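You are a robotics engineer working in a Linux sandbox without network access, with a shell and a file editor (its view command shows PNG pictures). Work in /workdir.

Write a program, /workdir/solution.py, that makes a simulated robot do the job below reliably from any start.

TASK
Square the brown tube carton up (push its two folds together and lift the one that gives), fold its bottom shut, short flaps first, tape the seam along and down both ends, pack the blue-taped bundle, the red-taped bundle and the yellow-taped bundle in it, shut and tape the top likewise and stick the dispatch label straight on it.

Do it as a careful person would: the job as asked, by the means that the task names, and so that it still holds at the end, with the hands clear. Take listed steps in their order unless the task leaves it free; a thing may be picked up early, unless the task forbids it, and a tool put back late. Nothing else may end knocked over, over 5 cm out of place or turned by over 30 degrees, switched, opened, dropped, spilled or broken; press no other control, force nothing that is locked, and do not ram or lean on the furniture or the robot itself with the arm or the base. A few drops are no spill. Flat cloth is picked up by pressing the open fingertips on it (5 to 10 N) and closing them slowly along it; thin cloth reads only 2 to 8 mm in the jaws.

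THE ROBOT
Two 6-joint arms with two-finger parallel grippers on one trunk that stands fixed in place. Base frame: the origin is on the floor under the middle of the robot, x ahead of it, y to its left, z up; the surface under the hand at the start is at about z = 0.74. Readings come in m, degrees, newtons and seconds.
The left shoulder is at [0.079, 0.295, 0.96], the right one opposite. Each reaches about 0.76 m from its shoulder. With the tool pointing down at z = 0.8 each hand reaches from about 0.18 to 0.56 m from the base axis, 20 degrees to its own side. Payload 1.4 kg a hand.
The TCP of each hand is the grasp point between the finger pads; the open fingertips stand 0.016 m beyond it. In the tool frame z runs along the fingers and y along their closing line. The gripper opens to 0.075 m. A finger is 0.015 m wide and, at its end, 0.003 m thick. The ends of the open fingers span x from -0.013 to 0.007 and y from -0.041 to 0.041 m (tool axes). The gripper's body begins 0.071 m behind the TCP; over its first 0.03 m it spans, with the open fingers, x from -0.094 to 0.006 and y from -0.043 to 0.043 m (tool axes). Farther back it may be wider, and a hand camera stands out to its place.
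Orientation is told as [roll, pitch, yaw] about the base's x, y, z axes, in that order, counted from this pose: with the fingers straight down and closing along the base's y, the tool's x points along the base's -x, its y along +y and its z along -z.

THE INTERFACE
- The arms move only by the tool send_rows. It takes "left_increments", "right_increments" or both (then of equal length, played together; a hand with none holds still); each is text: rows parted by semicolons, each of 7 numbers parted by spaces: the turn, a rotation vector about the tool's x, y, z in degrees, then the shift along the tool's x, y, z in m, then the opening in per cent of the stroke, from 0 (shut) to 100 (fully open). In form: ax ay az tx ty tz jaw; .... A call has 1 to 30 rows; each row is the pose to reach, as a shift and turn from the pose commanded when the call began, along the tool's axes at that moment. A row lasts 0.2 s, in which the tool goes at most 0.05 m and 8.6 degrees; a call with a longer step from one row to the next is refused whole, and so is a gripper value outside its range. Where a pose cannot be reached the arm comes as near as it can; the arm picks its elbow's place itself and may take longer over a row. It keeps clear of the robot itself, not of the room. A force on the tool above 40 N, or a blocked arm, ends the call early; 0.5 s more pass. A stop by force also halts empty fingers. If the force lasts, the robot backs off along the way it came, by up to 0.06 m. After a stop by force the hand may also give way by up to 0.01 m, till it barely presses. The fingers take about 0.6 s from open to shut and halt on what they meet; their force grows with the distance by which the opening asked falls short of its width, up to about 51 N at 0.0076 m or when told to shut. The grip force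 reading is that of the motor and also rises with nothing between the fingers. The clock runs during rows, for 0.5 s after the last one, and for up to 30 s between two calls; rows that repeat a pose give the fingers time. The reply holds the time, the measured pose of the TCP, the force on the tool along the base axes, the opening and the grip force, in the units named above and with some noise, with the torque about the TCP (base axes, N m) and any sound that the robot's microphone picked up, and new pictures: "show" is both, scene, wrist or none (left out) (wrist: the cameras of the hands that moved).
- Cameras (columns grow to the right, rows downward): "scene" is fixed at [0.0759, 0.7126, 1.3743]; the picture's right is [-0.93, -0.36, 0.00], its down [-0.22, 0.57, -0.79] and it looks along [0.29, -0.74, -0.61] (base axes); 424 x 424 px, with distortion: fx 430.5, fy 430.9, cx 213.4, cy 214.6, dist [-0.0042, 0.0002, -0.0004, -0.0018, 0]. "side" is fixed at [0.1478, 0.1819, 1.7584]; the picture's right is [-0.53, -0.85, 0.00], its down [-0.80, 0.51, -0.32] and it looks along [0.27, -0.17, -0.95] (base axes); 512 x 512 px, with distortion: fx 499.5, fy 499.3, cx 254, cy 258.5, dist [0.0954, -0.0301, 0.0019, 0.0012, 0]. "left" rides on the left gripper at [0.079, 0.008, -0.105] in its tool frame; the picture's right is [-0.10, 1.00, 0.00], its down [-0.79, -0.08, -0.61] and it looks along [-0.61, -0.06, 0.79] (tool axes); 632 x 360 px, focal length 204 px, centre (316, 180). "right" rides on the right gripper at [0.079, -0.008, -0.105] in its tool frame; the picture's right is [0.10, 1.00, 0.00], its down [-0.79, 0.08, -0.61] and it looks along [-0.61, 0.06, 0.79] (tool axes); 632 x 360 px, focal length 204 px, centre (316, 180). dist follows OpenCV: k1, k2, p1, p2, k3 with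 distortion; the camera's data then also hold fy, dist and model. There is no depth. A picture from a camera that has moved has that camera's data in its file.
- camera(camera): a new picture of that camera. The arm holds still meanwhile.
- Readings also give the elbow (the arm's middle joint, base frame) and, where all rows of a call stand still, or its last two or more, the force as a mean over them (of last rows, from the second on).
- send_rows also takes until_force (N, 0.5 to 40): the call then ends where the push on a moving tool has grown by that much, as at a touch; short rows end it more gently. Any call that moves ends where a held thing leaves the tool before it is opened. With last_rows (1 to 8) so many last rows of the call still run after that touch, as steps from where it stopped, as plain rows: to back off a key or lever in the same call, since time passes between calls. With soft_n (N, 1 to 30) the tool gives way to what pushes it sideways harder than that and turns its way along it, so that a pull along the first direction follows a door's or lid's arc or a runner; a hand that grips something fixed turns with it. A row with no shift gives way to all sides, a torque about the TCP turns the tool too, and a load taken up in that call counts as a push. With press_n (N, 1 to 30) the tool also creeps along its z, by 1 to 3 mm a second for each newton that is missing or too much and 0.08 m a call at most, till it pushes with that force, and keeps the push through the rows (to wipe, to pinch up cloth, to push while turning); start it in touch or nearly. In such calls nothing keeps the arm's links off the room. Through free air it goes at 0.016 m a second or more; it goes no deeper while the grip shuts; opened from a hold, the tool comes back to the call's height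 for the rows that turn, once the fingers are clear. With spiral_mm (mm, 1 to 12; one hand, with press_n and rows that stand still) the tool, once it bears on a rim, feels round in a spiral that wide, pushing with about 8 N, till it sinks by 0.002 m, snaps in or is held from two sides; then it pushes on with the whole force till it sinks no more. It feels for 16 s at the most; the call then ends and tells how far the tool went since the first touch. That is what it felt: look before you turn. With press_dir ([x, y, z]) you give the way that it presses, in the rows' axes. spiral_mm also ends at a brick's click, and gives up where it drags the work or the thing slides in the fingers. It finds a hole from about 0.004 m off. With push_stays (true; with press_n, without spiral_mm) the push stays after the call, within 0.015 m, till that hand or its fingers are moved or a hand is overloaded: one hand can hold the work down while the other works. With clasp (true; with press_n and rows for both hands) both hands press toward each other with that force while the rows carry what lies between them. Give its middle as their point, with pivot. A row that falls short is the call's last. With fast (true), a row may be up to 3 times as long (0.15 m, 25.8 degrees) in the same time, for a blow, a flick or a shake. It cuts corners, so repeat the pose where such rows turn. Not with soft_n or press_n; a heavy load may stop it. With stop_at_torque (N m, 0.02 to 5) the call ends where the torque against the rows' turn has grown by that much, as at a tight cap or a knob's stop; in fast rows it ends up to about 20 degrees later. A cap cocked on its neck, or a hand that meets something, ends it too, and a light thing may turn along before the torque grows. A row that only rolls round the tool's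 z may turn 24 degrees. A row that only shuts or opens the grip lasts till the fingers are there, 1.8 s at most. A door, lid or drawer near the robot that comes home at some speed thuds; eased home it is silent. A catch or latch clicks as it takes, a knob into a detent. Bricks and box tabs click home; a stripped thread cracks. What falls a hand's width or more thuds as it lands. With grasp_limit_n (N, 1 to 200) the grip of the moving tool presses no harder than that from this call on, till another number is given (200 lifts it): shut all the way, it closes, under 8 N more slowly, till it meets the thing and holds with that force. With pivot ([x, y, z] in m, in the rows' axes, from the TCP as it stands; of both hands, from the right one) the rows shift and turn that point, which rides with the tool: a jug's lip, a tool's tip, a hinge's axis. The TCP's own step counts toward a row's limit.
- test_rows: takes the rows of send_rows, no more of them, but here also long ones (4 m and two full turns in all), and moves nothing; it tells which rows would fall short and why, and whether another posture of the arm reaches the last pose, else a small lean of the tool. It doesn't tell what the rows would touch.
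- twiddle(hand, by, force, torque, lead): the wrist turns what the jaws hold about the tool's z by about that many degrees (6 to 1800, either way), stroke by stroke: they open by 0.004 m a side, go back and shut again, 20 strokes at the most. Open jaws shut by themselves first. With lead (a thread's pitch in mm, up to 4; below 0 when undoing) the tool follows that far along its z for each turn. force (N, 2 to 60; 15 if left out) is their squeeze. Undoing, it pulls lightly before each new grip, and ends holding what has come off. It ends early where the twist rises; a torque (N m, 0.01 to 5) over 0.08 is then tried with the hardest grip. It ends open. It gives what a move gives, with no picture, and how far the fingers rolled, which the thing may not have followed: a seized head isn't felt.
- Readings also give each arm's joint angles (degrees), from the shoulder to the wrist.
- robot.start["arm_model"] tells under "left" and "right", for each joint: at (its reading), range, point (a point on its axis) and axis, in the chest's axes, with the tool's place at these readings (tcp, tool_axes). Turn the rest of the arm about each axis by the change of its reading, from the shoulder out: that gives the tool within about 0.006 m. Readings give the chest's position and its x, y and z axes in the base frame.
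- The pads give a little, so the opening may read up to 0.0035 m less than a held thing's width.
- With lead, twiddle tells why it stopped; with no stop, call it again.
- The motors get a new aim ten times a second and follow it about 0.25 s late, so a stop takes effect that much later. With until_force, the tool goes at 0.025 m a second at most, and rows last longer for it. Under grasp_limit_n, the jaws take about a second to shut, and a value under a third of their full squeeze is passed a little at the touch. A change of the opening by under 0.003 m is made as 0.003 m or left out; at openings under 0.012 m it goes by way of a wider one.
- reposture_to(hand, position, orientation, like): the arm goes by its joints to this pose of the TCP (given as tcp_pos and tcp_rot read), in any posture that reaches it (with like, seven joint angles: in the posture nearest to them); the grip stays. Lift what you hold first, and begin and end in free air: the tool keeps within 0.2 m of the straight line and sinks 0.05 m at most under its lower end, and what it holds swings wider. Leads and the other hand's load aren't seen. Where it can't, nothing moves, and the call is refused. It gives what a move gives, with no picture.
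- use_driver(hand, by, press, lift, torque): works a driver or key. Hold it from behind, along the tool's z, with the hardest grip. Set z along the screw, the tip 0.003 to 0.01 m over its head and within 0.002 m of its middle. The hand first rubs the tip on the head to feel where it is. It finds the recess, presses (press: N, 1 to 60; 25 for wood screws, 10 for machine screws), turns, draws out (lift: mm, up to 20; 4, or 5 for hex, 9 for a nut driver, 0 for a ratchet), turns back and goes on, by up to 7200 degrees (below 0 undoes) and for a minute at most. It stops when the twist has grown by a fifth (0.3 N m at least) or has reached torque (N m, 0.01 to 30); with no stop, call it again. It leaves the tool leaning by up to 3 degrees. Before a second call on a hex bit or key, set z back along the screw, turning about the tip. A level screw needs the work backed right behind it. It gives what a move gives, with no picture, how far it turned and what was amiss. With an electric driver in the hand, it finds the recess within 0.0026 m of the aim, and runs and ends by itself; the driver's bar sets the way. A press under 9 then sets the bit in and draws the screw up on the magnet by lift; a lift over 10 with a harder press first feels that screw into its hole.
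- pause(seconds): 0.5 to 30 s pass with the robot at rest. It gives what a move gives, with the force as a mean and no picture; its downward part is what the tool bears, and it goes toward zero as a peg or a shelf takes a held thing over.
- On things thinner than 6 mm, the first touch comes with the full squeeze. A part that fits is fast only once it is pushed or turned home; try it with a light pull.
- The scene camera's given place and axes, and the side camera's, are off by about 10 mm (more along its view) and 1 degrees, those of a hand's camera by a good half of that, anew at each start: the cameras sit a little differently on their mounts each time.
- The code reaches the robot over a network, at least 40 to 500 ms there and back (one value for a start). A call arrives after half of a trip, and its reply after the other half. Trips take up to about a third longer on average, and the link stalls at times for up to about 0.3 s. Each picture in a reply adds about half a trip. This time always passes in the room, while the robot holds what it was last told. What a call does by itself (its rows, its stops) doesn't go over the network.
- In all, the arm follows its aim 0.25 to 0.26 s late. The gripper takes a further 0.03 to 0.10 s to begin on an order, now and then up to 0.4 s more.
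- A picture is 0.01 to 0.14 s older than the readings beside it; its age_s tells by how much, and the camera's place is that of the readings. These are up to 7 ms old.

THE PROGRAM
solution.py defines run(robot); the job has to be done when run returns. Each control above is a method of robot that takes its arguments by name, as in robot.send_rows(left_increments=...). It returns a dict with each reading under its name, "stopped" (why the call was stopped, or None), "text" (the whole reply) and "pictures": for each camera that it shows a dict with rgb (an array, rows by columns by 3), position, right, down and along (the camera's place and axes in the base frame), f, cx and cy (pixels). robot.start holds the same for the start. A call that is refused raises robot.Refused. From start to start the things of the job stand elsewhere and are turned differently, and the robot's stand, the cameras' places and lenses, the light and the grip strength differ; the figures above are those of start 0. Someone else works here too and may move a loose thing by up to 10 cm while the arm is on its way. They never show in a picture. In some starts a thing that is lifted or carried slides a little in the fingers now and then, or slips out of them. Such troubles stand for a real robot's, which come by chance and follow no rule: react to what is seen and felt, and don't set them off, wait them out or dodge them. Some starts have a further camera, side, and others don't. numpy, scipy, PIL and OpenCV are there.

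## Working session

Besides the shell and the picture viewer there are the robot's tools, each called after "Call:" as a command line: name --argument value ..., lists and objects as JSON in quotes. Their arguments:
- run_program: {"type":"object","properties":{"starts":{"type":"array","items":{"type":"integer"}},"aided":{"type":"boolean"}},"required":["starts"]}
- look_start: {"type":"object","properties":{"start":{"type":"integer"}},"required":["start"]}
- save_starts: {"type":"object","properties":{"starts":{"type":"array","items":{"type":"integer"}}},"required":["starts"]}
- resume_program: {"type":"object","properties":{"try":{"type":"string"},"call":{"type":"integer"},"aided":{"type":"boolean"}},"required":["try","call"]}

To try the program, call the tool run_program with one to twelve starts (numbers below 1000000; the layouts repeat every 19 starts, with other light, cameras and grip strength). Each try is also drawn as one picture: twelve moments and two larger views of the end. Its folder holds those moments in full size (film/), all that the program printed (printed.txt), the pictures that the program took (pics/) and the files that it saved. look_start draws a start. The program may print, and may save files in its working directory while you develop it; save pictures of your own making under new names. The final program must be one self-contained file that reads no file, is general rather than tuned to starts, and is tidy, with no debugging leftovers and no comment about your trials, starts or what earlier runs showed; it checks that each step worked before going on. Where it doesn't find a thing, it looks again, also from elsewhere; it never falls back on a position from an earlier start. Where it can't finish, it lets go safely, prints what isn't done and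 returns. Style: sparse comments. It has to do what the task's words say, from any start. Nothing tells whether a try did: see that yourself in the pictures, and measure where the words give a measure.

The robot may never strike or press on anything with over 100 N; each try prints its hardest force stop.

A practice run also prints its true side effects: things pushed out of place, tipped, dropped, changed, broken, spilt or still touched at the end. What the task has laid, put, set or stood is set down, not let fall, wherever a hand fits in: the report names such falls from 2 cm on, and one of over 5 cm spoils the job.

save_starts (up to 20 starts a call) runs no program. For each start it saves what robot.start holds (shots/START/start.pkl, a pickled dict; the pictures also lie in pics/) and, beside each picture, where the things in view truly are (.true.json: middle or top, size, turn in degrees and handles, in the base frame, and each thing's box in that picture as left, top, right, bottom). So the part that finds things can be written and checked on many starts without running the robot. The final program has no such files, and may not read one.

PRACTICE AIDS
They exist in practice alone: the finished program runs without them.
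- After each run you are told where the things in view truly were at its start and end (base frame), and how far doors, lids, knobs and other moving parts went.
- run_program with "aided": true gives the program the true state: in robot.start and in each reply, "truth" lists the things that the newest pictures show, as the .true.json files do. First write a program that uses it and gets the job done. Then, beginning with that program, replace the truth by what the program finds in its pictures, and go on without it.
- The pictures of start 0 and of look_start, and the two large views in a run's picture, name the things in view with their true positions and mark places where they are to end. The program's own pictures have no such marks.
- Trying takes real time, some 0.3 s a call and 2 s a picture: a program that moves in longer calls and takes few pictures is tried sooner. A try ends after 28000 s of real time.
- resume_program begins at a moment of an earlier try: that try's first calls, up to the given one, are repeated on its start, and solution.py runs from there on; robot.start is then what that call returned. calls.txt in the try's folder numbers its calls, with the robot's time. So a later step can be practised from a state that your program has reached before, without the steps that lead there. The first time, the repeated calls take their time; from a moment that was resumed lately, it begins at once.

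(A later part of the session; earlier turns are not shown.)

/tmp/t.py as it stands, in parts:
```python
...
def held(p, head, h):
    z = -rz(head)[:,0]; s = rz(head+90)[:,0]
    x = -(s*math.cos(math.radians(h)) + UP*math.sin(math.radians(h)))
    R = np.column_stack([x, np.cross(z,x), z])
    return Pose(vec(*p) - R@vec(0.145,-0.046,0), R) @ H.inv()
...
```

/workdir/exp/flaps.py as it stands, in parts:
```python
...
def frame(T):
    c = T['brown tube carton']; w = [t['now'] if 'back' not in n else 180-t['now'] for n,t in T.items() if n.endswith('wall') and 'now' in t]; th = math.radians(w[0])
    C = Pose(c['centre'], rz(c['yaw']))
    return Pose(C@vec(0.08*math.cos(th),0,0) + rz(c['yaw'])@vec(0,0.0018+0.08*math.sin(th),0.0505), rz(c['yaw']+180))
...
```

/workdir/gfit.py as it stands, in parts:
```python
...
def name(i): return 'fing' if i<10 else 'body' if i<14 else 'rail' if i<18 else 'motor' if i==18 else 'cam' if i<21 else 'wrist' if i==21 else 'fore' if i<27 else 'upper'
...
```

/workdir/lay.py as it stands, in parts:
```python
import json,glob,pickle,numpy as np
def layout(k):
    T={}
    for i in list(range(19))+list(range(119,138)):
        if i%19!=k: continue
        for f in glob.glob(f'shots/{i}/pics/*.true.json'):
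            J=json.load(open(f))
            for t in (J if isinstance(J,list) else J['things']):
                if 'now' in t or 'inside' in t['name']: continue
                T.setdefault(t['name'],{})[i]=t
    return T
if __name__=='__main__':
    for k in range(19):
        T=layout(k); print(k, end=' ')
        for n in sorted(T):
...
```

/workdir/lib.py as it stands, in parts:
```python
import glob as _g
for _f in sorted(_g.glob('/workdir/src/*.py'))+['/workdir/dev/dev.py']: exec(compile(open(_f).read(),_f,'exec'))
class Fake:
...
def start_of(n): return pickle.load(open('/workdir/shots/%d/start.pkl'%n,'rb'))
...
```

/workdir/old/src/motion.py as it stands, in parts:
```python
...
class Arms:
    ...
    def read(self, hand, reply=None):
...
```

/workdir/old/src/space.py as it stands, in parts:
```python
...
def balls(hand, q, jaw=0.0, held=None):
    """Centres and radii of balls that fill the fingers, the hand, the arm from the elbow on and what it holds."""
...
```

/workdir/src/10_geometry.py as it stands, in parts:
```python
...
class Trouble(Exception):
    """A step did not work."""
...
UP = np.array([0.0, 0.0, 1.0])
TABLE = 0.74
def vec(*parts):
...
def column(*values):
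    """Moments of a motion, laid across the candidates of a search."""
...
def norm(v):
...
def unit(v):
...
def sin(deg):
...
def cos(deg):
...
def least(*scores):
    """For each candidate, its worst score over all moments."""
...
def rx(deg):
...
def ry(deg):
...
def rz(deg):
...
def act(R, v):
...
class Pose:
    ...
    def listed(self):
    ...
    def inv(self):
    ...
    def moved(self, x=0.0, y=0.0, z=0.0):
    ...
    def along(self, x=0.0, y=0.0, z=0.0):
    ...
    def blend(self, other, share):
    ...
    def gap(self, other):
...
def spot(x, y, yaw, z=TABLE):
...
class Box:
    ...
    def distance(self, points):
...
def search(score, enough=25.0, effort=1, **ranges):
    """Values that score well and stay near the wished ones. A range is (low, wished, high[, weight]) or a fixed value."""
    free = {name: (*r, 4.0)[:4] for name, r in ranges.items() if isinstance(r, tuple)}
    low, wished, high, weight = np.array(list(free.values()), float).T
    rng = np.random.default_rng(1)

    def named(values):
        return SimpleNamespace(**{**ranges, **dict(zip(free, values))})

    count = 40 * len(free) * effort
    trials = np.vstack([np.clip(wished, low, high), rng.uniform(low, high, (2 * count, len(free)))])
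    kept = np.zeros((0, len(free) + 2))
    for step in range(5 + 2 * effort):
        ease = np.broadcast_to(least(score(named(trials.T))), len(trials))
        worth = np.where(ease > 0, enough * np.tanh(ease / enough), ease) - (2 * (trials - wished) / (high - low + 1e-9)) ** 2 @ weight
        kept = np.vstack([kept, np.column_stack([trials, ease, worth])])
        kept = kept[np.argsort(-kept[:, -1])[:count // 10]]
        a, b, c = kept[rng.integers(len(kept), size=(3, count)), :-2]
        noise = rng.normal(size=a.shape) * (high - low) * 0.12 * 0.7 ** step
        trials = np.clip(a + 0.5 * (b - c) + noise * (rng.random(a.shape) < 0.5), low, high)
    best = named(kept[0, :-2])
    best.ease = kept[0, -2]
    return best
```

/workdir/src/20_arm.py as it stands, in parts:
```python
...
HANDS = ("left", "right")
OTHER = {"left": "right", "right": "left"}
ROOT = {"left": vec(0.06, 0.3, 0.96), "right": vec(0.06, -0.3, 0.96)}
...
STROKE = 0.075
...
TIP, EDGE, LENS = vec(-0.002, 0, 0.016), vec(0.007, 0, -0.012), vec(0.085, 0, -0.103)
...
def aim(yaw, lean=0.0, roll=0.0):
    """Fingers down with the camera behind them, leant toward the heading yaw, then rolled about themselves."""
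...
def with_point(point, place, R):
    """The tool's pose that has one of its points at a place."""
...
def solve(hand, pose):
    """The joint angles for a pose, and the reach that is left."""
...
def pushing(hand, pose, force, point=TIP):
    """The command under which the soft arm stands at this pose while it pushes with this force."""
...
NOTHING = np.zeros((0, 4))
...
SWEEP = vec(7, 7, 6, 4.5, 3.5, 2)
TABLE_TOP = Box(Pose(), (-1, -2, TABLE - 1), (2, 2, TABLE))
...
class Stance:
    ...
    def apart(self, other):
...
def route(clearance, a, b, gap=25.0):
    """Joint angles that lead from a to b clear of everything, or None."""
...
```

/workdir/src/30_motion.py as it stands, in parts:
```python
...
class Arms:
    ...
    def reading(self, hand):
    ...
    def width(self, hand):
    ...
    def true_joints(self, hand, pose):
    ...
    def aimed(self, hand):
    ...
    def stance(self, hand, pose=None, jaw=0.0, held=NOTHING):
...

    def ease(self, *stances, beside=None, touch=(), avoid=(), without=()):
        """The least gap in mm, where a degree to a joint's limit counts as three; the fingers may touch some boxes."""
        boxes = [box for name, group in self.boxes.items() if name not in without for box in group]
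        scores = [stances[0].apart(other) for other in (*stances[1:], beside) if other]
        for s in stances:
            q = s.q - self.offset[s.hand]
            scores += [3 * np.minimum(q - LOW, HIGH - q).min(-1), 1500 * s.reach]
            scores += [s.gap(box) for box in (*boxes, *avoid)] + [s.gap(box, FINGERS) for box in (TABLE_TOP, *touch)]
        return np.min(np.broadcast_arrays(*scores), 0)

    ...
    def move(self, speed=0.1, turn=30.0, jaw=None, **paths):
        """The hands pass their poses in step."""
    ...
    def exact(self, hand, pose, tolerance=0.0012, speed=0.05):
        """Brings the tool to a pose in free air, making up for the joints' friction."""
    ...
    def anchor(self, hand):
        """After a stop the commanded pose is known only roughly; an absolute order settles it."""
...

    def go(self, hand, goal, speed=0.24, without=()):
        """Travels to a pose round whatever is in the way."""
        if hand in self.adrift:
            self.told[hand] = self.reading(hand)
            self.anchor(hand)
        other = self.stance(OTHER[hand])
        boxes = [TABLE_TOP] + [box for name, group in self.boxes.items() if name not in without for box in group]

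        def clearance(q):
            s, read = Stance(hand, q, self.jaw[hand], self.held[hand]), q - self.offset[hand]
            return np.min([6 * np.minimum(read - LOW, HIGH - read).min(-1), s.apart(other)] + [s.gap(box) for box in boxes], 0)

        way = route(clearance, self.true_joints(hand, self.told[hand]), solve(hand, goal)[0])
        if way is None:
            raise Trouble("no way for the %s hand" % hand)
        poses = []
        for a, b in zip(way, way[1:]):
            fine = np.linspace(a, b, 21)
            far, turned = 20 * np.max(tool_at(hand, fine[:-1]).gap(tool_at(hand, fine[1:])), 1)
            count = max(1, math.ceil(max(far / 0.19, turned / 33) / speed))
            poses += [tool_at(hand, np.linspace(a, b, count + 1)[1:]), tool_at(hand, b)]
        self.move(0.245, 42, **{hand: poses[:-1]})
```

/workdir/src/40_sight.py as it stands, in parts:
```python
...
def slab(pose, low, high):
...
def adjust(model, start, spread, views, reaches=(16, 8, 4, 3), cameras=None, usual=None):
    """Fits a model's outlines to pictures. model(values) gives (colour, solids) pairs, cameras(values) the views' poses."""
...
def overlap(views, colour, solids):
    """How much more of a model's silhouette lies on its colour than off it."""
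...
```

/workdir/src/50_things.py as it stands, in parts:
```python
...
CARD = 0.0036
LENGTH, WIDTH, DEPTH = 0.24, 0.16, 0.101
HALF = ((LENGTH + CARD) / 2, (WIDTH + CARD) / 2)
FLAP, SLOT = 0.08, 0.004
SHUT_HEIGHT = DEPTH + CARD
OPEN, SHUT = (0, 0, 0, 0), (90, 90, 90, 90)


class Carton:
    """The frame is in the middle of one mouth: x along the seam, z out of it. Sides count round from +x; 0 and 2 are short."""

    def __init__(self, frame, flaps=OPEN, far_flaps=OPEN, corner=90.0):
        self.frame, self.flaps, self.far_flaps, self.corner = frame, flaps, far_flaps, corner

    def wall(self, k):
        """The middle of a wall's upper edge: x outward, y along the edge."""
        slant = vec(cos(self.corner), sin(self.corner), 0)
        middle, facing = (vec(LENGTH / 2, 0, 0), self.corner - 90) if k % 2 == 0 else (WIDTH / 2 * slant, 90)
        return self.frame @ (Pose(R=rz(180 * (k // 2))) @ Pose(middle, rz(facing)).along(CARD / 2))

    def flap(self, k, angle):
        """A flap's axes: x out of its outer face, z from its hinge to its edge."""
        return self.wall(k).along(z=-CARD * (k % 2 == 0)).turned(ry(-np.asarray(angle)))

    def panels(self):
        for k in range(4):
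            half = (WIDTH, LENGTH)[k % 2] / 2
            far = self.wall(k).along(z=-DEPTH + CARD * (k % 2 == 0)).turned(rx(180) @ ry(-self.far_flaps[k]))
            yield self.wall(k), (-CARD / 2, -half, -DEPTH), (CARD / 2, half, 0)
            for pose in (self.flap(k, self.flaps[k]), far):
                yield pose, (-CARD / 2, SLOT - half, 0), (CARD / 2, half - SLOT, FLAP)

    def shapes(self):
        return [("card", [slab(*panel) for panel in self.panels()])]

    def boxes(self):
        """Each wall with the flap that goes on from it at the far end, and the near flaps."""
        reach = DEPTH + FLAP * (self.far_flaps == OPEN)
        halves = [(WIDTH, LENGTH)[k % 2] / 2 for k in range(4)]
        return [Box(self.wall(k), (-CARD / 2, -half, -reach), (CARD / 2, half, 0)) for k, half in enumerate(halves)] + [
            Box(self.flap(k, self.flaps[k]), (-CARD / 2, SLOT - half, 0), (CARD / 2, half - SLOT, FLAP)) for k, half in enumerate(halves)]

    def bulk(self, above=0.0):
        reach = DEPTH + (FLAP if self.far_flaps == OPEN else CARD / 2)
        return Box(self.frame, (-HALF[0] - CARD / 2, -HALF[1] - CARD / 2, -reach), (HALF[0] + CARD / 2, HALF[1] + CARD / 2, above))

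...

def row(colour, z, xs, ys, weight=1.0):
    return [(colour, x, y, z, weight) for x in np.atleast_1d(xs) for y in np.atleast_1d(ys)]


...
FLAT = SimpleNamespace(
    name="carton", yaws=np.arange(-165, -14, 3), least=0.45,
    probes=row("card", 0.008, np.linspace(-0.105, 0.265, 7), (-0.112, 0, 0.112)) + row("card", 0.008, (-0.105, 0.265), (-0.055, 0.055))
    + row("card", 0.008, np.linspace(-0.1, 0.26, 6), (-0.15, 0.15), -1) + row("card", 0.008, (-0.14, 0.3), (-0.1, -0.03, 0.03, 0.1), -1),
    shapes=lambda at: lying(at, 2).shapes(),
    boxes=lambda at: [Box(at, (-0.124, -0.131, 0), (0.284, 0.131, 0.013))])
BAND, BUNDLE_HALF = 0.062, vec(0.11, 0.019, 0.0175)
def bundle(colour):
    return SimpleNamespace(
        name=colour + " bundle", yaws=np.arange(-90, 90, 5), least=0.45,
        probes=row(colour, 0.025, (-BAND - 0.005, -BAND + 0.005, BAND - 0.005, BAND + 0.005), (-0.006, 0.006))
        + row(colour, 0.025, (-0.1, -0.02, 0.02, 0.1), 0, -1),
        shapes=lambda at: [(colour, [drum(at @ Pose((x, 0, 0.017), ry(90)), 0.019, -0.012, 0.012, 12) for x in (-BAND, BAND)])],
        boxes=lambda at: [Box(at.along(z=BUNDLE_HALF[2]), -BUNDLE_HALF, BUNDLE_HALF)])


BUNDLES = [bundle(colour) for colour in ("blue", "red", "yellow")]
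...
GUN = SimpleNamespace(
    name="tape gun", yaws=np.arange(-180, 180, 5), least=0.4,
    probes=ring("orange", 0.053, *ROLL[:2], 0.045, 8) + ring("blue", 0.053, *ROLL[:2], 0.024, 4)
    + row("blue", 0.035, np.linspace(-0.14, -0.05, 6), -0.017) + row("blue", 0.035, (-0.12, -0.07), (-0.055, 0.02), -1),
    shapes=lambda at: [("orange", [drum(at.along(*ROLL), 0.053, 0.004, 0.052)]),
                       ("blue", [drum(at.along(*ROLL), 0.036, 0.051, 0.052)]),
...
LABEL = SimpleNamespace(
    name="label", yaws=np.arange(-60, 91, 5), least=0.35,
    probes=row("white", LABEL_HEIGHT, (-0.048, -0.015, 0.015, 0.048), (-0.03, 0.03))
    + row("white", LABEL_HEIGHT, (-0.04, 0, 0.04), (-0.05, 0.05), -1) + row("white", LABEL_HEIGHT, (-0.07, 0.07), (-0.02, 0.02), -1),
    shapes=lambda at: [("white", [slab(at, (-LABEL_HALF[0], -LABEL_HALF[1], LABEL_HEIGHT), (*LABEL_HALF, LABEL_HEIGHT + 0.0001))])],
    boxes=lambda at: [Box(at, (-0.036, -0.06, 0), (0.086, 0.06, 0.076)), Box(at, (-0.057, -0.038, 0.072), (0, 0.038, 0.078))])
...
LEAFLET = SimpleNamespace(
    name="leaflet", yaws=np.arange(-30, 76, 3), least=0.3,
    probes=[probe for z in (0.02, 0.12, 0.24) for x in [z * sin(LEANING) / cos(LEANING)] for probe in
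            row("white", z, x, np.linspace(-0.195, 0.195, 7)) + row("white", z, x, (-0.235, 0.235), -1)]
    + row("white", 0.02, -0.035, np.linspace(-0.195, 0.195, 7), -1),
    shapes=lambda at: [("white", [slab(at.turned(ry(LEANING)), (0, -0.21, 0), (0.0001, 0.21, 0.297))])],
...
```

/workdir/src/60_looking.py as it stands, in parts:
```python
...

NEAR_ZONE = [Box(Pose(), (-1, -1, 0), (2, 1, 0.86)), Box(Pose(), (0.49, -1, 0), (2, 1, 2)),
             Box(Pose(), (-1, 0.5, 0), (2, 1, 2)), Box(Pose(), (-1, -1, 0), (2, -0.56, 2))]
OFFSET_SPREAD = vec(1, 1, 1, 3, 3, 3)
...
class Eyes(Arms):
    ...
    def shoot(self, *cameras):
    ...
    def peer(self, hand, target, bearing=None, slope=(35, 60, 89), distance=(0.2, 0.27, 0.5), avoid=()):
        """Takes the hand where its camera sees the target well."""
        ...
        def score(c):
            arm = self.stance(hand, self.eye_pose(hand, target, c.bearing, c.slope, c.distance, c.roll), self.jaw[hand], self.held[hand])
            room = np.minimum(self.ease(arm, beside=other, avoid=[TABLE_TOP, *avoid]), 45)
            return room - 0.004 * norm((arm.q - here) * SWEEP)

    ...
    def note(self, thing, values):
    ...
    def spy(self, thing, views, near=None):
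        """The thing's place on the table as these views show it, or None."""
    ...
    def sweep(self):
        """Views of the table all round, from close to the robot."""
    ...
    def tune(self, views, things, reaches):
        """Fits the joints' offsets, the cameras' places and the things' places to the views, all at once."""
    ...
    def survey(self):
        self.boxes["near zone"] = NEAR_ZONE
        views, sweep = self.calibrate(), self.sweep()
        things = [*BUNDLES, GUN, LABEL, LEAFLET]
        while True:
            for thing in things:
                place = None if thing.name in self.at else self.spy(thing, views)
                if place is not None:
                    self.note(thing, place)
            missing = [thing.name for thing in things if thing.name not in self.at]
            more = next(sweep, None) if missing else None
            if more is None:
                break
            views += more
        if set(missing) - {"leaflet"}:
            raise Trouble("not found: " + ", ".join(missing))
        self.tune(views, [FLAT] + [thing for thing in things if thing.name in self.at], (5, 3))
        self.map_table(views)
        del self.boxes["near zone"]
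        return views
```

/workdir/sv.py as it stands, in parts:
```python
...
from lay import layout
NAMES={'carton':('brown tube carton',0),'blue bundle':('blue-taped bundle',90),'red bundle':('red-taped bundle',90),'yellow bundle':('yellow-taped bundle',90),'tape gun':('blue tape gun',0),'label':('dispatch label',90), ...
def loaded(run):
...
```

```bash
cd /workdir && python3 - <<'E'
import re
def sub(f,a,b,n=1):
    s=open(f).read(); assert a in s,(f,a); open(f,'w').write(s.replace(a,b) if n==0 else s.replace(a,b,n))
def cut(f,a,b,new):
    s=open(f).read(); i=s.index(a); j=s.index(b,i) if b else len(s); open(f,'w').write(s[:i]+new+s[j:])
open('ed.py','w').write('''def sub(f,a,b,n=1):
    f=[g for g in __import__('glob').glob('/workdir/src/%s*'%f)][0] if f.isdigit() else f
    s=open(f).read(); assert a in s,(f,a); open(f,'w').write(s.replace(a,b) if n==0 else s.replace(a,b,n))
def cut(f,a,b,new):
    f=[g for g in __import__('glob').glob('/workdir/src/%s*'%f)][0] if f.isdigit() else f
    s=open(f).read(); i=s.index(a); j=s.index(b,i+1) if b else len(s); open(f,'w').write(s[:i]+new+s[j:])
''')
G='src/10_geometry.py'
sub(G,'''    """Values that score well and stay near the wished ones. A range is (low, wished, high[, weight]) or a fixed value."""''',
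'''    """Values whose scores are all good and that stay near the wished ones. A range is (low, wished, high[, weight]) or a value."""''')
sub(G,'''        ease = np.broadcast_to(least(score(named(trials.T))), len(trials))
        worth = np.where(ease > 0, enough * np.tanh(ease / enough), ease) - (2 * (trials - wished) / (high - low + 1e-9)) ** 2 @ weight
        kept = np.vstack([kept, np.column_stack([trials, ease, worth])])
''','''        scores = np.array([np.broadcast_to(part, len(trials)) for part in score(named(trials.T))])
        worth = np.where(scores > 0, -enough * np.expm1(-2 * np.abs(scores) / enough), 3 * scores).sum(0)
        worth -= (2 * (trials - wished) / (high - low + 1e-9)) ** 2 @ weight
        kept = np.vstack([kept, np.column_stack([trials, scores.min(0), worth])])
''')
sub('src/60_looking.py',"return room - 0.004 * norm((arm.q - here) * SWEEP)","return [room - 0.004 * norm((arm.q - here) * SWEEP)]")
sub('src/60_looking.py',"avoid=[TABLE_TOP, *avoid])","avoid=[TABLE_TOP, *self.boxes.get(\"carton\", ()), *avoid])")
sub('src/60_looking.py',"self.tune(views, [FLAT] + [thing for thing in things if thing.name in self.at], (5, 3))","self.tune(views, [FLAT, GUN, LABEL], (5, 3))")
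M='src/30_motion.py'
sub(M,'''        boxes = [box for name, group in self.boxes.items() if name not in without for box in group]
        scores''','''        boxes = self.obstacles("carton", *without)
        scores''')
sub(M,'''    def ease(self''','''    def obstacles(self, *without):
        return [box for name, group in self.boxes.items() if name not in without for box in group]

    def ease(self''')
sub(M,"        return np.min(np.broadcast_arrays(*scores), 0)","        return least(*scores)")
sub(M,"boxes = [TABLE_TOP] + [box for name, group in self.boxes.items() if name not in without for box in group]","boxes = [TABLE_TOP, *self.obstacles(*without)]")
T='src/50_things.py'
cut(T,'SHUT_HEIGHT','def row(','''OPEN, SHUT = (0, 0, 0, 0), (90, 90, 90, 90)


class Carton:
    """Stands at a spot, its lower end open or sealed. The frame is in the middle of the upper mouth, x along the seam.

    Sides count round from +x, so 0 and 2 are the short ones."""

    def __init__(self, at, corner=90.0, flaps=OPEN, sealed=False):
        self.at, self.corner, self.flaps, self.sealed = at, corner, tuple(flaps), sealed
        self.height = DEPTH + 0.001 + (CARD if sealed else FLAP)
        self.frame = self.mouth()

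    def mouth(self):
        return self.at.along(z=self.height)

    def but(self, **changes):
        return type(self)(**{"at": self.at, "corner": self.corner, "flaps": self.flaps, "sealed": self.sealed, **changes})

    def reversed(self):
        return self.but(at=self.at.turned(rz(180)), flaps=self.flaps[2:] + self.flaps[:2])

    def wall(self, k):
        """The middle of a wall's upper edge: x outward, y along the edge."""
        slant = vec(cos(self.corner), sin(self.corner), 0)
        middle, facing = (vec(LENGTH / 2, 0, 0), self.corner - 90) if k % 2 == 0 else (WIDTH / 2 * slant, 90)
        return self.frame @ (Pose(R=rz(180 * (k // 2))) @ Pose(middle, rz(facing)).along(CARD / 2))

    def flap(self, k, angle):
        """A flap's axes: x out of its outer face, z from its hinge to its edge."""
        return self.wall(k).along(z=-CARD * (k % 2 == 0)).turned(ry(-np.asarray(angle)))

    def shapes(self):
        solids = []
        for k, half in enumerate(SPAN):
            lower = self.wall(k).along(z=-DEPTH + CARD * (k % 2 == 0)).turned(rx(180) @ ry(-90 * self.sealed))
            solids.append(slab(self.wall(k), (-CARD / 2, -half, -DEPTH), (CARD / 2, half, 0)))
            solids += [slab(pose, (-CARD / 2, SLOT - half, 0), (CARD / 2, half - SLOT, FLAP)) for pose in (self.flap(k, self.flaps[k]), lower)]
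        return [("card", solids)]

    def walls(self):
        return [Box(self.wall(k), (-CARD / 2, -half, -self.height), (CARD / 2, half, 0)) for k, half in enumerate(SPAN)]

    def leaf(self, k, angle=None):
        flap = self.flap(k, self.flaps[k] if angle is None else angle)
        return Box(flap, (-CARD / 2, SLOT - SPAN[k], 0), (CARD / 2, SPAN[k] - SLOT, FLAP))

    def boxes(self):
        return self.walls() + [self.leaf(k) for k in range(4)]

    def bulk(self, above=0.0):
        return Box(self.frame, (-HALF[0] - CARD / 2, -HALF[1] - CARD / 2, -self.height), (HALF[0] + CARD / 2, HALF[1] + CARD / 2, above))


class Lying(Carton):
    """On a long wall, with the spot under the middle of it: x toward the fold that rises, y away from the mouth."""

    def mouth(self):
        return self.at @ Pose(vec(WIDTH / 2 * cos(self.corner), -DEPTH / 2, CARD + WIDTH / 2 * sin(self.corner)), rx(90))


''')
sub(T,"FLAP, SLOT = 0.08, 0.004","SPAN = (WIDTH / 2, LENGTH / 2) * 2\nFLAP, SLOT = 0.08, 0.004")
sub(T,"lying(at, 2).shapes()","Lying(at, 2).shapes()")
E
cat > src/65_planning.py <<'E'


# ---------------------------------------------------------------- planning

REST = {"left": Pose((0.27, 0.4, 1.0), aim(15, 10)), "right": Pose((0.27, -0.4, 1.0), aim(-15, 10))}
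EITHER = (-1, 0, 1, 0)


def plan(**ranges):
    """Marks a method that works a motion out, and rates its ease, for values within these ranges."""
    def mark(method):
        method.ranges = ranges
        return method
    return mark


def sign(value):
    return np.where(value < 0, -1.0, 1.0)


class Planner(Eyes):
    def best(self, method, *given, **ranges):
        c = search(lambda c: [method(*given, c).ease], effort=2, **{**method.ranges, **ranges})
        motion = method(*given, c)
        motion.c, motion.ease = c, c.ease
        return motion

    def best_spot(self, x, y, yaw, uses, effort=2):
        """The spot that suits all its uses, each a planning method with its arguments. Gives the spot and its ease."""
        def score(c):
            return [method(*given, SimpleNamespace(**{name: getattr(c, name + str(k)) for name in method.ranges})).ease
                    for k, (method, *given) in enumerate(uses(spot(c.x, c.y, c.yaw)))]

        ranges = {name + str(k): r for k, (method, *_) in enumerate(uses(spot(0, 0, 0))) for name, r in method.ranges.items()}
        c = search(score, effort=effort, x=x, y=y, yaw=yaw, **ranges)
        return spot(c.x, c.y, c.yaw), c.ease

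    def room(self, box, without=()):
        """The ease for a thing that fills this box."""
        points = box.points((7, 5, 3))
        others = self.obstacles("carton", *without)
        return 8 + 1000 * least(*[other.distance(points).min(-1) for other in others], *[box.distance(other.points()).min(-1) for other in others])

    def support(self, box, overhang=0.02):
        return 15 + 1000 * least(overhang - self.table.distance(box.points()).max(-1))

    # ------------------------------------------------------------ keeping track of things

    def place(self, carton):
        self.carton = carton
        self.boxes["carton"] = carton.boxes()

    def fit(self, guess, views, doubt, reaches):
        def carton(v):
            return guess.but(at=spot(*v[:3]), corner=v[3], flaps=v[4:])

        values = np.array([*guess.at.p[:2], guess.at.yaw, guess.corner, *guess.flaps])
        fit = adjust(lambda v: carton(v).shapes(), values, np.multiply((0.01, 0.01, 3, 3, 4, 4, 4, 4), doubt), views, reaches)
        fit.carton = carton(fit.values)
        return fit

    def inspect(self, *hands, doubt=1):
        """Corrects the carton's place and shape from where the cameras are now. Tells whether it is about as expected."""
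        views = self.shoot(*hands, *self.fixed)
        fit, expected = self.fit(self.carton, views, doubt, (20, 10, 5, 3)), self.carton
        if fit.share < 0.6:
            return False
        self.place(fit.carton)
        far, turned = expected.at.gap(fit.carton.at)
        return far < 0.02 and turned < 8

    def locate(self, *guesses):
        """Looks for the carton with the hands clear, wherever near its guessed places it may be."""
        guesses, views = guesses or [self.carton], []
        for attempt in range(3):
            for hand in HANDS:
                target = guesses[0].frame @ vec(0, 0, -DEPTH / 2)
                if self.peer(hand, target, slope=(20, 55 - 12 * attempt, 80), distance=(0.25, 0.36, 0.6), avoid=self.wary(0.06)):
                    views += self.shoot(hand)
            views += self.shoot(*self.fixed)
            fits = [self.fit(guess, views, 3, (24, 12, 6, 3)) for guess in guesses]
            if max(fit.share for fit in fits) < 0.75:
                shifts = np.arange(-0.15, 0.16, 0.03)
                trials = [guess.but(at=guess.at.moved(x, y).turned(rz(turn)))
                          for guess in guesses for x in shifts for y in shifts for turn in (-40, -20, 0, 20, 40)]
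                trials.sort(key=lambda trial: -overlap(views, *trial.shapes()[0]))
                fits += [self.fit(trial, views, 4, (30, 20, 12, 6, 3)) for trial in trials[:5]]
            fit = max(fits, key=lambda fit: fit.share * fit.matched)
            if fit.share > 0.65:
                return self.place(fit.carton)
        raise Trouble("the carton cannot be made out")

    def wary(self, margin):
        points = np.vstack([box.points() for box in self.boxes["carton"]])
        return [Box(Pose(), points.min(0) - margin, points.max(0) + margin)]

    def check(self, thing, *hands):
        """Corrects a thing's place from where the cameras are now; if it has gone, finds it anew and says so."""
        at, views = self.at[thing.name], self.shoot(*hands, *self.fixed)
        fit = adjust(lambda v: thing.shapes(spot(*v)), (*at.p[:2], at.yaw), (0.008, 0.008, 3), views, (14, 7, 4, 3))
        if fit.share > thing.share and fit.matched > 15:
            self.note(thing, fit.values)
            return at.gap(self.at[thing.name])[0] < 0.015
        self.look_for(thing)
        return False

    def look_for(self, thing):
        near, views = self.at[thing.name].p, []
        for hand in sorted(HANDS, key=lambda hand: norm(ROOT[hand] - near)) * 2:
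            if self.peer(hand, near, slope=(35, 50 if views else 70, 89), distance=(0.22, 0.33, 0.6), avoid=[LOW_DOWN]):
                views += self.shoot(hand, *self.fixed)
                place = self.spy(thing, views, near)
                if place is not None:
                    return self.note(thing, place)
        for more in self.sweep():
            views += more
            place = self.spy(thing, views)
            if place is not None:
                return self.note(thing, place)
        raise Trouble("the %s is nowhere to be seen" % thing.name)

    # ------------------------------------------------------------ getting there and away

    def rest(self, *hands):
        for hand in hands or HANDS:
            if self.aimed(hand).gap(REST[hand])[0] > 0.01:
                self.go(hand, REST[hand])

    def stand_by(self, motion):
        """Takes the hands to where a motion begins, and a hand that it does not use out of the way."""
        if motion.ease < 0:
            raise Trouble("there is no room for the arms")
        self.rest(*[hand for hand in HANDS if hand not in motion.ready] or [None][:0] or ()) if len(motion.ready) < 2 else None
        for hand, (pose, jaw) in motion.ready.items():
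            self.grip(hand, jaw)
            if self.stance(hand, pose, jaw, self.held[hand]).apart(self.stance(OTHER[hand])) < min(motion.ease, 30) - 2:
                self.rest(OTHER[hand])
            self.go(hand, pose)

    def prepare(self, method, *given, **ranges):
        """Plans a motion at the carton, goes to its beginning, and suits it to what is seen from there."""
        motion = self.best(method, self.carton, *given, **ranges)
        self.stand_by(motion)
        if not self.inspect(*motion.ready):
            raise Trouble("the carton is not where it was")
        return method(self.carton, *given, motion.c)

    def withdraw(self):
        """Lets go of the carton and draws the hands back from whatever they touch."""
        for hand in HANDS:
            if len(self.held[hand]):
                continue
            self.told[hand] = self.reading(hand)
            self.anchor(hand)
            if min(self.stance(hand).gap(box) for box in [TABLE_TOP, *self.obstacles("trunk")]) > 20:
                continue
            if 0.001 < self.width(hand) < 0.008:
                self.grip(hand, 40)
            tool, other = self.tool(hand), self.stance(OTHER[hand])
            away = lambda c: tool.along(z=-c.back).moved(z=c.up)
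            c = search(lambda c: [self.ease(self.stance(hand, away(c), self.jaw[hand]), beside=other, avoid=[TABLE_TOP, *self.boxes["carton"]])],
                       back=(0, 0.05, 0.09), up=(0, 0.02, 0.09))
            try:
                self.move(0.06, **{hand: away(c)})
            except Trouble:
                pass

    def persist(self, done, attempt, tries=5, recover=None):
        """Repeats an attempt, looking afresh after any trouble, until the result is there."""
        failure = Trouble("no progress")
        for _ in range(tries):
            if done():
                return
            try:
                attempt()
            except Trouble as trouble:
                failure = trouble
                self.withdraw()
                (recover or self.locate)()
        if not done():
            raise failure
E
python3 - <<'E'
import sys; sys.path.insert(0,'/workdir')
from ed import *
sub('65','''        self.rest(*[hand for hand in HANDS if hand not in motion.ready] or [None][:0] or ()) if len(motion.ready) < 2 else None
''','''        for hand in set(HANDS) - set(motion.ready):
            self.rest(hand)
''')
sub('60','''NEAR_ZONE = [Box(Pose(), (-1, -1, 0), (2, 1, 0.86)), Box(Pose(), (0.49, -1, 0), (2, 1, 2)),
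             Box(Pose(), (-1, 0.5, 0), (2, 1, 2)), Box(Pose(), (-1, -1, 0), (2, -0.56, 2))]''','''LOW_DOWN = Box(Pose(), (-1, -1, 0), (2, 1, 0.86))
NEAR_ZONE = [LOW_DOWN, Box(Pose(), (0.49, -1, 0), (2, 1, 2)), Box(Pose(), (-1, 0.5, 0), (2, 1, 2)), Box(Pose(), (-1, -1, 0), (2, -0.56, 2))]''')
sub('50','yaws=np.arange(-90, 90, 5), least=0.45,','yaws=np.arange(-90, 90, 5), least=0.45, share=0.25,')
sub('50','least=0.4,','least=0.4, share=0.55,')
sub('50','least=0.35,','least=0.35, share=0.55,')
E
cat > src/70_opening.py <<'E'


# ---------------------------------------------------------------- clearing the table

WORK_PLACE = vec(0.38, -0.08, TABLE)
BUNDLE_BALLS = np.array([(x, 0, BUNDLE_HALF[2], 0.02) for x in np.linspace(-0.095, 0.095, 7)])
BUNDLE_WEIGHT, BUNDLE_JAW = 4.0, 80


def carried(grip, balls):
    """A thing's balls in the axes of the tool that grips it so."""
    return np.column_stack([grip.inv() @ balls[:, :3], balls[:, 3]])


class Clearing(Planner):
    @plan(facing=EITHER, lean=(-10, 0, 55, 12))
    def taking(self, at, bundle, c):
        grip = with_point(TIP, vec(0, 0, 0.011), aim(90 * (1 - sign(c.facing)), c.lean))
        path = (at @ grip).moved(z=column(0.07, 0))
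        ease = self.ease(self.stance("left", path, BUNDLE_JAW), without=[bundle.name], avoid=self.boxes["carton"])
        return SimpleNamespace(ease=ease + 6, grip=grip, ready={"left": (path.listed()[0], BUNDLE_JAW)})

    def take(self, bundle, **ranges):
        """Lifts a bundle with the left hand. Gives the grip."""
        for _ in range(4):
            motion = self.best(self.taking, self.at[bundle.name], bundle, **ranges)
            self.stand_by(motion)
            if not self.check(bundle, "left"):
                continue
            pose = self.at[bundle.name] @ motion.grip
            self.move(0.08, left=[pose.moved(z=0.05), pose])
            self.grip("left", 0, 25)
            self.held["left"] = carried(motion.grip, BUNDLE_BALLS)
            if self.holds_bundle():
                self.move(0.06, left=pushing("left", pose.moved(z=0.025), BUNDLE_WEIGHT * UP))
            if self.holds_bundle():
                del self.boxes[bundle.name]
                return motion.grip
            self.let_go("left", BUNDLE_JAW)
            self.look_for(bundle)
        raise Trouble("the %s cannot be picked up" % bundle.name)

    def holds_bundle(self):
        return 0.029 < self.width("left") < 0.047

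    def let_go(self, hand, jaw):
        self.held[hand] = NOTHING
        self.grip(hand, jaw)
        self.move(0.1, **{hand: self.aimed(hand).moved(z=0.06)})

    def remoteness(self, at):
        ends = at.along(column(-0.1, 0, 0.1))
        return np.minimum(norm(ends.p - WORK_PLACE).min(0), 0.38)

    def parking(self, bundle, grip):
        """The best place to leave a bundle at: far from the work, and easy to take it from."""
        def score(c):
            at = spot(c.x, c.y, c.yaw)
            box, upright = bundle.boxes(at)[0], with_point(TIP, vec(0, 0, 0.011), aim(90 * (1 - sign(grip.R[1, 1]))))
            hands = [self.ease(self.stance("left", (at @ g).moved(z=column(0.07, 0)), BUNDLE_JAW), without=[bundle.name]) for g in (grip, upright)]
            flat = 1000 * least(*[other.distance(box.points((7, 2, 2))).min(-1) for other in self.boxes["carton"]])
            return [2 * least(*hands), 2 * least(self.room(box, [bundle.name]) - 26, self.support(box, 0.02), flat), 400 * (self.remoteness(at) - 0.38)]

        c = search(score, 12, 3, x=(0.1, 0.4, 0.7, 1), y=(-0.1, 0.3, 0.65, 0), yaw=(-180, 0, 180, 0))
        return spot(c.x, c.y, c.yaw), score(c)

    def park(self, bundle):
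        motion = self.best(self.taking, self.at[bundle.name], bundle)
        goal, scores = self.parking(bundle, motion.grip)
        if min(scores[:2]) < 0 or self.remoteness(goal) < self.remoteness(self.at[bundle.name]) + 0.03:
            return
        grip = self.take(bundle, facing=motion.c.facing)
        self.note(bundle, (*goal.p[:2], goal.yaw))
        self.go("left", (goal @ grip).moved(z=0.025), 0.12, [bundle.name], BUNDLE_WEIGHT)
        self.move(0.05, left=goal @ grip)
        self.let_go("left", BUNDLE_JAW)
        self.check(bundle, "left")

    def clear_table(self):
        for bundle in sorted(BUNDLES, key=lambda bundle: -self.remoteness(self.at[bundle.name])):
            self.park(bundle)


# ---------------------------------------------------------------- squaring the carton up

FOLD, HINGE, FLAP_EDGE = vec(-0.123, 0, 0.002), vec(0.12, 0, 0.003), 0.1305


def toward(at, x=0.0, y=0.0, z=0.0):
    return act(at.R, vec(x, y, z))


def on_wall(at, angle, radius, out=0.0, along=0.0):
    """A place on the rising wall of the lying carton."""
    return at @ (HINGE + vec(radius * cos(angle) + out * sin(angle), along, radius * sin(angle) - out * cos(angle)))


def pinch(flap, along, radius, facing, lean):
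    return with_point(TIP, flap @ vec(0, along, radius), flap.R @ aim(90 * facing, lean))


class Opening(Clearing):
    @plan(left_along=(-0.04, 0, 0.04, 1), left_yaw=(-60, 45, 150, 1), left_lean=(0, 15, 45),
          right_along=(-0.04, 0, 0.04, 1), right_yaw=(30, 135, 240, 1), right_lean=(0, 15, 45))
    def sliding(self, carton, goal, c):
        at = carton.at.blend(goal, column(0, 0.25, 0.5, 0.75, 1))
        grips = {"left": with_point(TIP, vec(-0.085, c.left_along, 0.008), aim(c.left_yaw, c.left_lean)),
                 "right": with_point(TIP, vec(0.105, c.right_along, 0.011), aim(c.right_yaw, c.right_lean))}
        ease = least(self.ease(*[self.stance(hand, at @ grips[hand]) for hand in HANDS]), 15 + self.room(FLAT.boxes(at)[0]))
        return SimpleNamespace(ease=ease, tips={hand: at @ grips[hand] for hand in HANDS},
                               ready={hand: ((carton.at @ grips[hand]).moved(z=0.04), 0) for hand in HANDS})

    def slide(self, goal):
        """Both hands press on the flat carton and draw it along."""
        m = self.prepare(self.sliding, goal)
        ends = {hand: m.tips[hand].listed() for hand in HANDS}
        self.move(0.05, **{hand: [ends[hand][0].moved(z=0.005), pushing(hand, ends[hand][0], -4 * UP)] for hand in HANDS})
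        drag = {hand: 2.2 * unit(ends[hand][-1].p - ends[hand][0].p) for hand in HANDS}
        self.move(0.05, 15, **{hand: pushing(hand, m.tips[hand], drag[hand] - 4 * UP) for hand in HANDS})
        self.move(0.06, **{hand: [ends[hand][-1], ends[hand][-1].moved(z=0.05)] for hand in HANDS})
        self.place(self.carton.but(at=goal))
        if not self.inspect(*HANDS, doubt=2):
            self.locate()

    @plan(end=EITHER, pin_turn=(-60, 0, 60, 2), pin_tilt=(5, 8, 14), camera=EITHER, swing=(-25, 0, 25), lean=(46, 53, 58))
    def cracking(self, carton, c):
        at, end, camera = carton.at, sign(c.end), sign(c.camera)
        R = at.R @ rx(-end * c.pin_tilt) @ aim(90 * end + c.pin_turn)
        corner = vec(0.007, -0.003 * sign(c.pin_turn) * 0, 0.016)
        pin = with_point(corner, at @ vec(0.005, end * FLAP_EDGE, 0), R)
        out = toward(at, y=end)
        finger = TIP + vec(0, camera * STROKE / 2, 0)
        R = at.R @ aim(180 + c.swing, c.lean, 90 * camera)
        angles = column(0, 0, 2, 4, 6, 10, 15, 20, 25, 30)
        radii = column(0.18, *[0.15] * 9)
        lift = with_point(finger, on_wall(at, angles, radii, along=end * 0.103) - 0.004 * UP, R)
        force = toward(at, -5 * cos(angles) - 2 * sin(angles), 0, 2 * cos(angles) - 5 * sin(angles))
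        force = force * (radii < 0.17)[..., None] - 3 * UP * (angles == 0)[..., None] * column(0.3, *[1] * 9)[..., None]
        beside = with_point(finger, on_wall(at, column(0, 0, 15, 30), column(0.195, 0.14, 0.14, 0.14), along=end * 0.103), R)
        risen = carton.but(corner=30)
        left = self.stance("left", Pose(pin.p + out * column(0.015, -0.012, -0.012, -0.012)[..., None], pin.R))
        ease = least(self.ease(left, self.stance("right", beside, 100)), self.ease(left, touch=risen.boxes()) + 8,
                     self.room(Box(at, (-0.124, -0.131, 0), (0.284, 0.131, 0.1))), self.support(Box(at, (-0.12, -0.131, 0), (0.3, 0.131, 0)), 0))
        start = with_point(finger, on_wall(at, 0, 0.185, along=end * 0.103), R)
        return SimpleNamespace(ease=ease, pin=pin, out=out, lift=lift, force=force, finger=finger, start=start,
                               ready={"left": (Pose(pin.p + 0.012 * out + 0.035 * UP, pin.R), 0), "right": (start.moved(z=0.03), 100)})

    def crack(self):
        """The left fingertip pins the rim of the lower flap, which stands out a little, while the right lifts the fold."""
        m = self.prepare(self.cracking)
        outside = Pose(m.pin.p + 0.01 * m.out, m.pin.R)
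        self.move(0.06, left=outside.moved(z=0.012), right=m.start.moved(z=0.012))
        self.move(0.03, left=pushing("left", outside, -2.5 * UP))
        level = outside.moved(z=self.tool("left").p[2] + 0.0058 - outside.p[2])
        for inward in (0, 0.007, 0.013, 0.019):
            self.exact("left", Pose(level.p - inward * m.out, level.R), vec(0.004, 0.004, 0.0012))
        pinned = Pose(self.tool("left").p - 0.003 * UP, m.pin.R)
        pushed = m.out * min(0.0, (pinned.p - m.pin.p) @ m.out + 0.004)
        self.move(0.04, left=[pushing("left", pinned, -3 * UP - 0.3 * m.out), pushing("left", pinned, -12 * UP - 0.5 * m.out)])
        self.move(0.03, right=pushing("right", Pose(m.lift.p + pushed, m.lift.R), m.force, m.finger))
        self.move(0.05, left=[pinned, Pose(pinned.p + 0.015 * m.out + 0.012 * UP, pinned.R), m.ready["left"][0].moved(z=0.03)])
        at = self.carton.at.moved(*pushed)
        away = toward(at, 1)
        top = self.tool("right")
        self.move(0.05, right=[Pose(top.p + 0.03 * away - 0.035 * UP, top.R), m.start.moved(z=0.012), m.start.moved(z=0.05)])
        self.place(self.carton.but(at=at, corner=7))
        if not self.inspect(*HANDS, doubt=2):
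            self.locate()

    @plan(left_tilt=(-25, 0, 25), left_camera=EITHER, right_tilt=(-25, 0, 25), right_camera=EITHER, lean=(8, 15, 28))
    def squaring(self, carton, c):
        at = carton.at

        def left(angle, out=0.0):
            R = at.R @ rx(c.left_tilt) @ aim(0, np.interp(angle, (50, 90), (31, 55)), 90 * sign(c.left_camera))
            return with_point(TIP, at @ (FOLD - vec(out, 0, 0)), R)

        def right(angle, out=0.0):
            R = at.R @ rx(c.right_tilt) @ aim(180, c.lean - np.interp(angle, (90, 115), (0, 23)), 90 * sign(c.right_camera))
            low, high = on_wall(at, angle, WIDTH) + toward(at, 0.004, 0, -0.01), on_wall(at, angle, 0.146, 0.006)
            return with_point(TIP, low + np.clip((np.asarray(angle)[..., None] - 80) / 15, 0, 1) * (high - low) + toward(at, out), R)

        angles, outs = column(5, 30, 60, 90, 115), column(0.02, 0, 0, 0, 0)
        ease = least(self.ease(self.stance("left", left(angles, outs)), self.stance("right", right(angles, outs))),
                     self.ease(self.stance("left", left(115, 0.07).moved(z=0.01))), self.ease(self.stance("right", right(135))),
                     self.room(Box(at, (-0.124, -0.131, 0), (0.28, 0.131, 0.1))), self.room(Box(at, (-0.24, -0.131, 0.05), (0.2, 0.131, 0.167))))
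        angle = np.maximum(carton.corner, 5)
        return SimpleNamespace(ease=ease, left=left, right=right,
                               ready={"left": (left(angle, 0.018).moved(z=0.03), 0), "right": (right(angle, 0.02).moved(z=0.03), 0)})

    def square(self):
        """The hands push the two folds together while the right one rises; bent well past square, the tube stays so."""
        m = self.prepare(self.squaring)
        at, first = self.carton.at, max(self.carton.corner, 5)
        self.move(0.07, left=m.left(first, 0.01), right=m.right(first, 0.012))
        angles = column(first, first, *np.arange(first, 90, 5), 90, 95, 100, 105, 110, 115)
        push = np.interp(angles, (15, 20, 30, 35, 45, 50, 70, 80, 90, 95), (12, 8, 8, 6, 6, 4, 4, 3, 3, 1.5))
        push[:2] *= column(0.25, 0.65)
        right = m.right(angles)
        line = unit(at @ FOLD - right @ TIP) * push[..., None]
        line = np.where(angles[..., None] > 90, toward(at, -push, 0, -np.interp(angles, (95, 115), (0, 1.5))), line + 0.5 * UP)
        self.move(0.04, left=pushing("left", m.left(angles), -line * vec(1, 1, 0) - 1.5 * UP * (angles < 80)[..., None]), right=pushing("right", right, line))
        self.move(0.04, right=pushing("right", m.right(117), toward(at, -0.5, 0, -3)))
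        self.move(0.1, left=m.left(115, 0.09).moved(z=0.01))
        self.place(self.carton.but(corner=135))
        self.rest("left")
        angles = column(120, 125, 130, 135, 130, 120, 110, 100, 90, 80, 70)
        down = column(3, 3, 3, 3, 1, 1, 1, 0, 0, 0, 0)
        self.move(0.06, right=[pushing("right", m.right(angles), toward(at, -0.3 * (down > 0), 0, -down)), m.right(70, 0.025).moved(z=0.03)])
        self.place(self.carton.but(corner=81))
        if not self.inspect(*HANDS, doubt=2):
            self.locate(*[self.carton.but(corner=corner) for corner in (81, 45, 20, 4)])

    def open_up(self):
        carton = self.carton
        if carton.corner > 4.2:
            if self.best(self.squaring, carton).ease > 0 or carton.corner > 15:
                return self.square()
        motions = [self.best(method, carton) for method in (self.cracking, self.squaring)]
        motions += [self.best(self.grasping, carton.but(corner=81), "right")]
        ease = min(motion.ease for motion in motions)
        if ease < 18:
            goal, better = self.best_spot((0.25, carton.at.p[0], 0.6), (-0.25, carton.at.p[1], 0.35), (carton.at.yaw - 45, carton.at.yaw, carton.at.yaw + 45),
                                          lambda at: [(self.sliding, carton, at), (self.cracking, carton.but(at=at)), (self.squaring, carton.but(at=at)),
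                                                      (self.grasping, carton.but(at=at, corner=81), "right")])
            if better > ease + 5:
                return self.slide(goal)
        self.crack()

    def square_up(self):
        self.persist(lambda: self.carton.corner > 68, self.open_up, 12)

    # ------------------------------------------------------------ standing it up

    def upper_pinch(self, carton, bend, c):
        return pinch(carton.flap(1, -bend), c.along, FLAP - 0.035, sign(c.facing), c.lean)

    @plan(facing=EITHER, lean=(-20, 25, 70, 2), along=(-0.06, 0, 0.06, 2), bend=(5, 15, 25))
    def grasping(self, carton, hand, c):
        first = self.upper_pinch(carton, c.bend, c)
        arm = self.stance(hand, first.along(z=column(-0.05, 0)), 70)
        ease = least(self.ease(arm, touch=[carton.leaf(1, -c.bend)]), 8 + self.ease(arm, avoid=[carton.leaf(k) for k in (0, 2, 3)]))
        return SimpleNamespace(ease=ease, first=first)

    @plan(**grasping.ranges, last=(70, 85, 90))
    def standing(self, carton, hand, goal, c):
        grasp = self.grasping(carton, hand, c)
        grip, half = carton.frame.inv() @ self.upper_pinch(carton, 0, c), CARD + WIDTH / 2 * sin(carton.corner)
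        foot, end = (carton.frame @ Pose((0, -half, -carton.height), rx(-90))), goal.along(y=-half)

        def tilted(foot, tilt):
            return foot @ Pose(R=rx(90 - tilt)) @ Pose((0, half, carton.height))

        share = column(*np.linspace(0, 1, 7))
        frames = tilted(foot.blend(end, share).moved(z=0.03), c.bend + share * (c.last - 5 - c.bend))
        tilts = c.last - 10 + column(0, 0.5, 1) * (100 - c.last)
        hinge = carton.frame.inv() @ carton.flap(1, 0)
        landing = tilted(end, tilts) @ hinge.turned(ry(-(tilts - np.minimum(tilts, c.last)))) @ (hinge.inv() @ grip)
        final = tilted(end, 90) @ hinge.turned(ry(c.last - 90)) @ (hinge.inv() @ grip)
        bulk = Box(frames, (-0.13, -half, -carton.height), (0.13, half, FLAP))
        ease = least(grasp.ease, self.ease(self.stance(hand, frames @ grip)), self.ease(self.stance(hand, landing)), self.room(bulk),
                     self.ease(self.stance(hand, final.along(z=-0.05), 50)))
        return SimpleNamespace(ease=ease, first=grasp.first, carry=frames @ grip, landing=landing, final=final,
                               ready={hand: (grasp.first.along(z=-0.055), 70)})

    def stand(self, hand, goal):
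        """Pinches the upper flap, swings the carton upright just clear of the table, and sets it down."""
        m = self.prepare(self.standing, hand, goal)
        lying = self.carton
        self.move(0.05, **{hand: m.first.moved(z=-0.012)})
        self.move(0.05, jaw={hand: 0}, **{hand: [m.first] * 3})
        if not 0.001 < self.width(hand) < 0.006:
            self.grip(hand, 60)
            raise Trouble("the flap is not in the fingers")
        upright = Carton(goal, lying.corner, OPEN, lying.sealed)
        try:
            self.move(0.08, 25, **{hand: pushing(hand, m.carry, UP)})
            self.move(0.05, **{hand: m.landing})
            self.grip(hand, 50)
            self.move(0.06, **{hand: m.final.along(z=-0.05)})
        except Trouble:
            self.withdraw()
        self.place(upright)
        if not self.inspect(hand, doubt=2):
            self.locate(upright, lying)
E
python3 - <<'E'
import sys; sys.path.insert(0,'/workdir')
from ed import *
sub('70','        corner = vec(0.007, -0.003 * sign(c.pin_turn) * 0, 0.016)\n        pin = with_point(corner,','        pin = with_point(vec(0.007, 0, 0.016),')
sub('30','def go(self, hand, goal, speed=0.24, without=()):','def go(self, hand, goal, speed=0.24, without=(), load=0.0):')
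sub('30','''        way = route(clearance, self.true_joints(hand, self.told[hand]), solve(hand, goal)[0])
''','''        start = self.stance(hand).q if load else self.true_joints(hand, self.told[hand])
        way = route(clearance, start, solve(hand, goal)[0])
''')
sub('30','self.move(0.245, 42, **{hand: poses[:-1]})','self.move(0.245, 42, **{hand: [pushing(hand, pose, load * UP) for pose in poses[:-1]]})')
E
cat > dry.py <<'E'
"""offline: plans only, truth layouts"""
from lib import *
from lay import layout
GUNS={0:(0.343,-0.448,5),3:(0.777,-0.068,50),10:(0.293,-0.528,5),11:(0.777,-0.068,50),12:(0.343,-0.598,5),14:(0.343,-0.478,5),15:(0.493,-0.498,5),16:(0.493,-0.498,5),17:(0.393,-0.498,5)}
def world(k,cls):
    job=cls(Fake(start_of(k))); T={n:list(v.values())[0] for n,v in layout(k).items()}
    g=T.get('blue tape gun'); g=(*g['centre'][:2],g['yaw']) if g else GUNS[k]; job.note(GUN,g); F=spot(g[0],g[1],g[2]-5)
    for b in BUNDLES: t=T[b.name.replace(' ','-taped ')]; job.note(b,(*t['centre'][:2],t['yaw']+90))
    t=T['dispatch label']; job.note(LABEL,(*t['centre'][:2],t['yaw']+90))
    t=T.get('leaflet'); L=spot(*t['centre'][:2],t['yaw']+90) if t and t['centre'][0]>0.3 else F.along(0.32,0.5); L=L.along(-0.096); job.note(LEAFLET,(*L.p[:2],L.yaw))
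    job.table=Box(F,(-0.21,-0.23,-1),(0.42,0.82,1)); job.boxes['walls']=[Box(F,(0.4,-2,-1),(1,2,1)),Box(F,(-2,-2,-1),(2,-0.21,1))]
    t=T['brown tube carton']; job.place(Lying(spot(*t['centre'][:2],t['yaw']),2)); return job
def cs(c): return ' '.join('%s=%.3g'%(k,v) for k,v in vars(c).items() if k!='ease')
def sp(P): return '(%.2f %.2f %.0f)'%(*P.p[:2],P.yaw)
def parked(job,out):
    for b in sorted(BUNDLES,key=lambda b:-job.remoteness(job.at[b.name])):
        m=job.best(job.taking,job.at[b.name],b); goal,sc=job.parking(b,m.grip); r0,r1=job.remoteness(job.at[b.name])[0],job.remoteness(goal)[0]
        if min(sc[:2])>=0 and r1>r0+0.03: job.note(b,(*goal.p[:2],goal.yaw)); out.append('%s %.0f l%.0f>%s'%(b.name[0],m.ease,m.c.lean,sp(goal)))
        else: out.append('%s stays %.2f'%(b.name[0],r0))
E
cat > t1.py <<'E'
from dry import *
from multiprocessing import Pool
def one(k):
    t=time.time(); job=world(k,Opening); out=[]; parked(job,out); c=job.carton
    e=[job.best(m,c).ease for m in (job.cracking,job.squaring)]+[job.best(job.grasping,c.but(corner=81),'right').ease]
    out.append('\n    here %s %s'%(sp(c.at),np.round(e)))
    goal,better=job.best_spot((0.25,c.at.p[0],0.6),(-0.25,c.at.p[1],0.35),(c.at.yaw-45,c.at.yaw,c.at.yaw+45),lambda at:[(job.sliding,c,at),(job.cracking,c.but(at=at)),(job.squaring,c.but(at=at)),(job.grasping,c.but(at=at,corner=81),'right')])
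    g=c.but(at=goal); M=[job.best(job.sliding,c,goal)]+[job.best(m,g) for m in (job.cracking,job.squaring)]+[job.best(job.grasping,g.but(corner=81),'right')]
    out.append('-> %s %.0f %s end %d  %.0fs'%(sp(goal),better,np.round([m.ease for m in M]),sign(M[1].c.end),time.time()-t))
    return '%d '%k+' '.join(out)
if __name__=='__main__':
    for s in Pool(2).imap(one,[int(a) for a in sys.argv[1:]] or range(19)): print(s,flush=True)
E
export OMP_NUM_THREADS=1 OPENBLAS_NUM_THREADS=1; python3 t1.py 5 10
```

```text
5 y 42 l15>(0.40 0.30 0) r 17 l0>(0.53 0.24 -0) b stays 0.16 
    here (0.46 -0.09 -90) [-18. -23.  59.] -> (0.49 -0.15 -108) -9 [10. -0. -6. 58.] end -1  33s
10 y 102 l-0>(0.43 0.30 -0) r 6 l1>(0.31 0.23 3) b stays 0.18 
    here (0.32 -0.12 -99) [-41. -18.  12.] -> (0.35 -0.14 -98) -32 [ 41. -30. -12.  25.] end -1  33s
```

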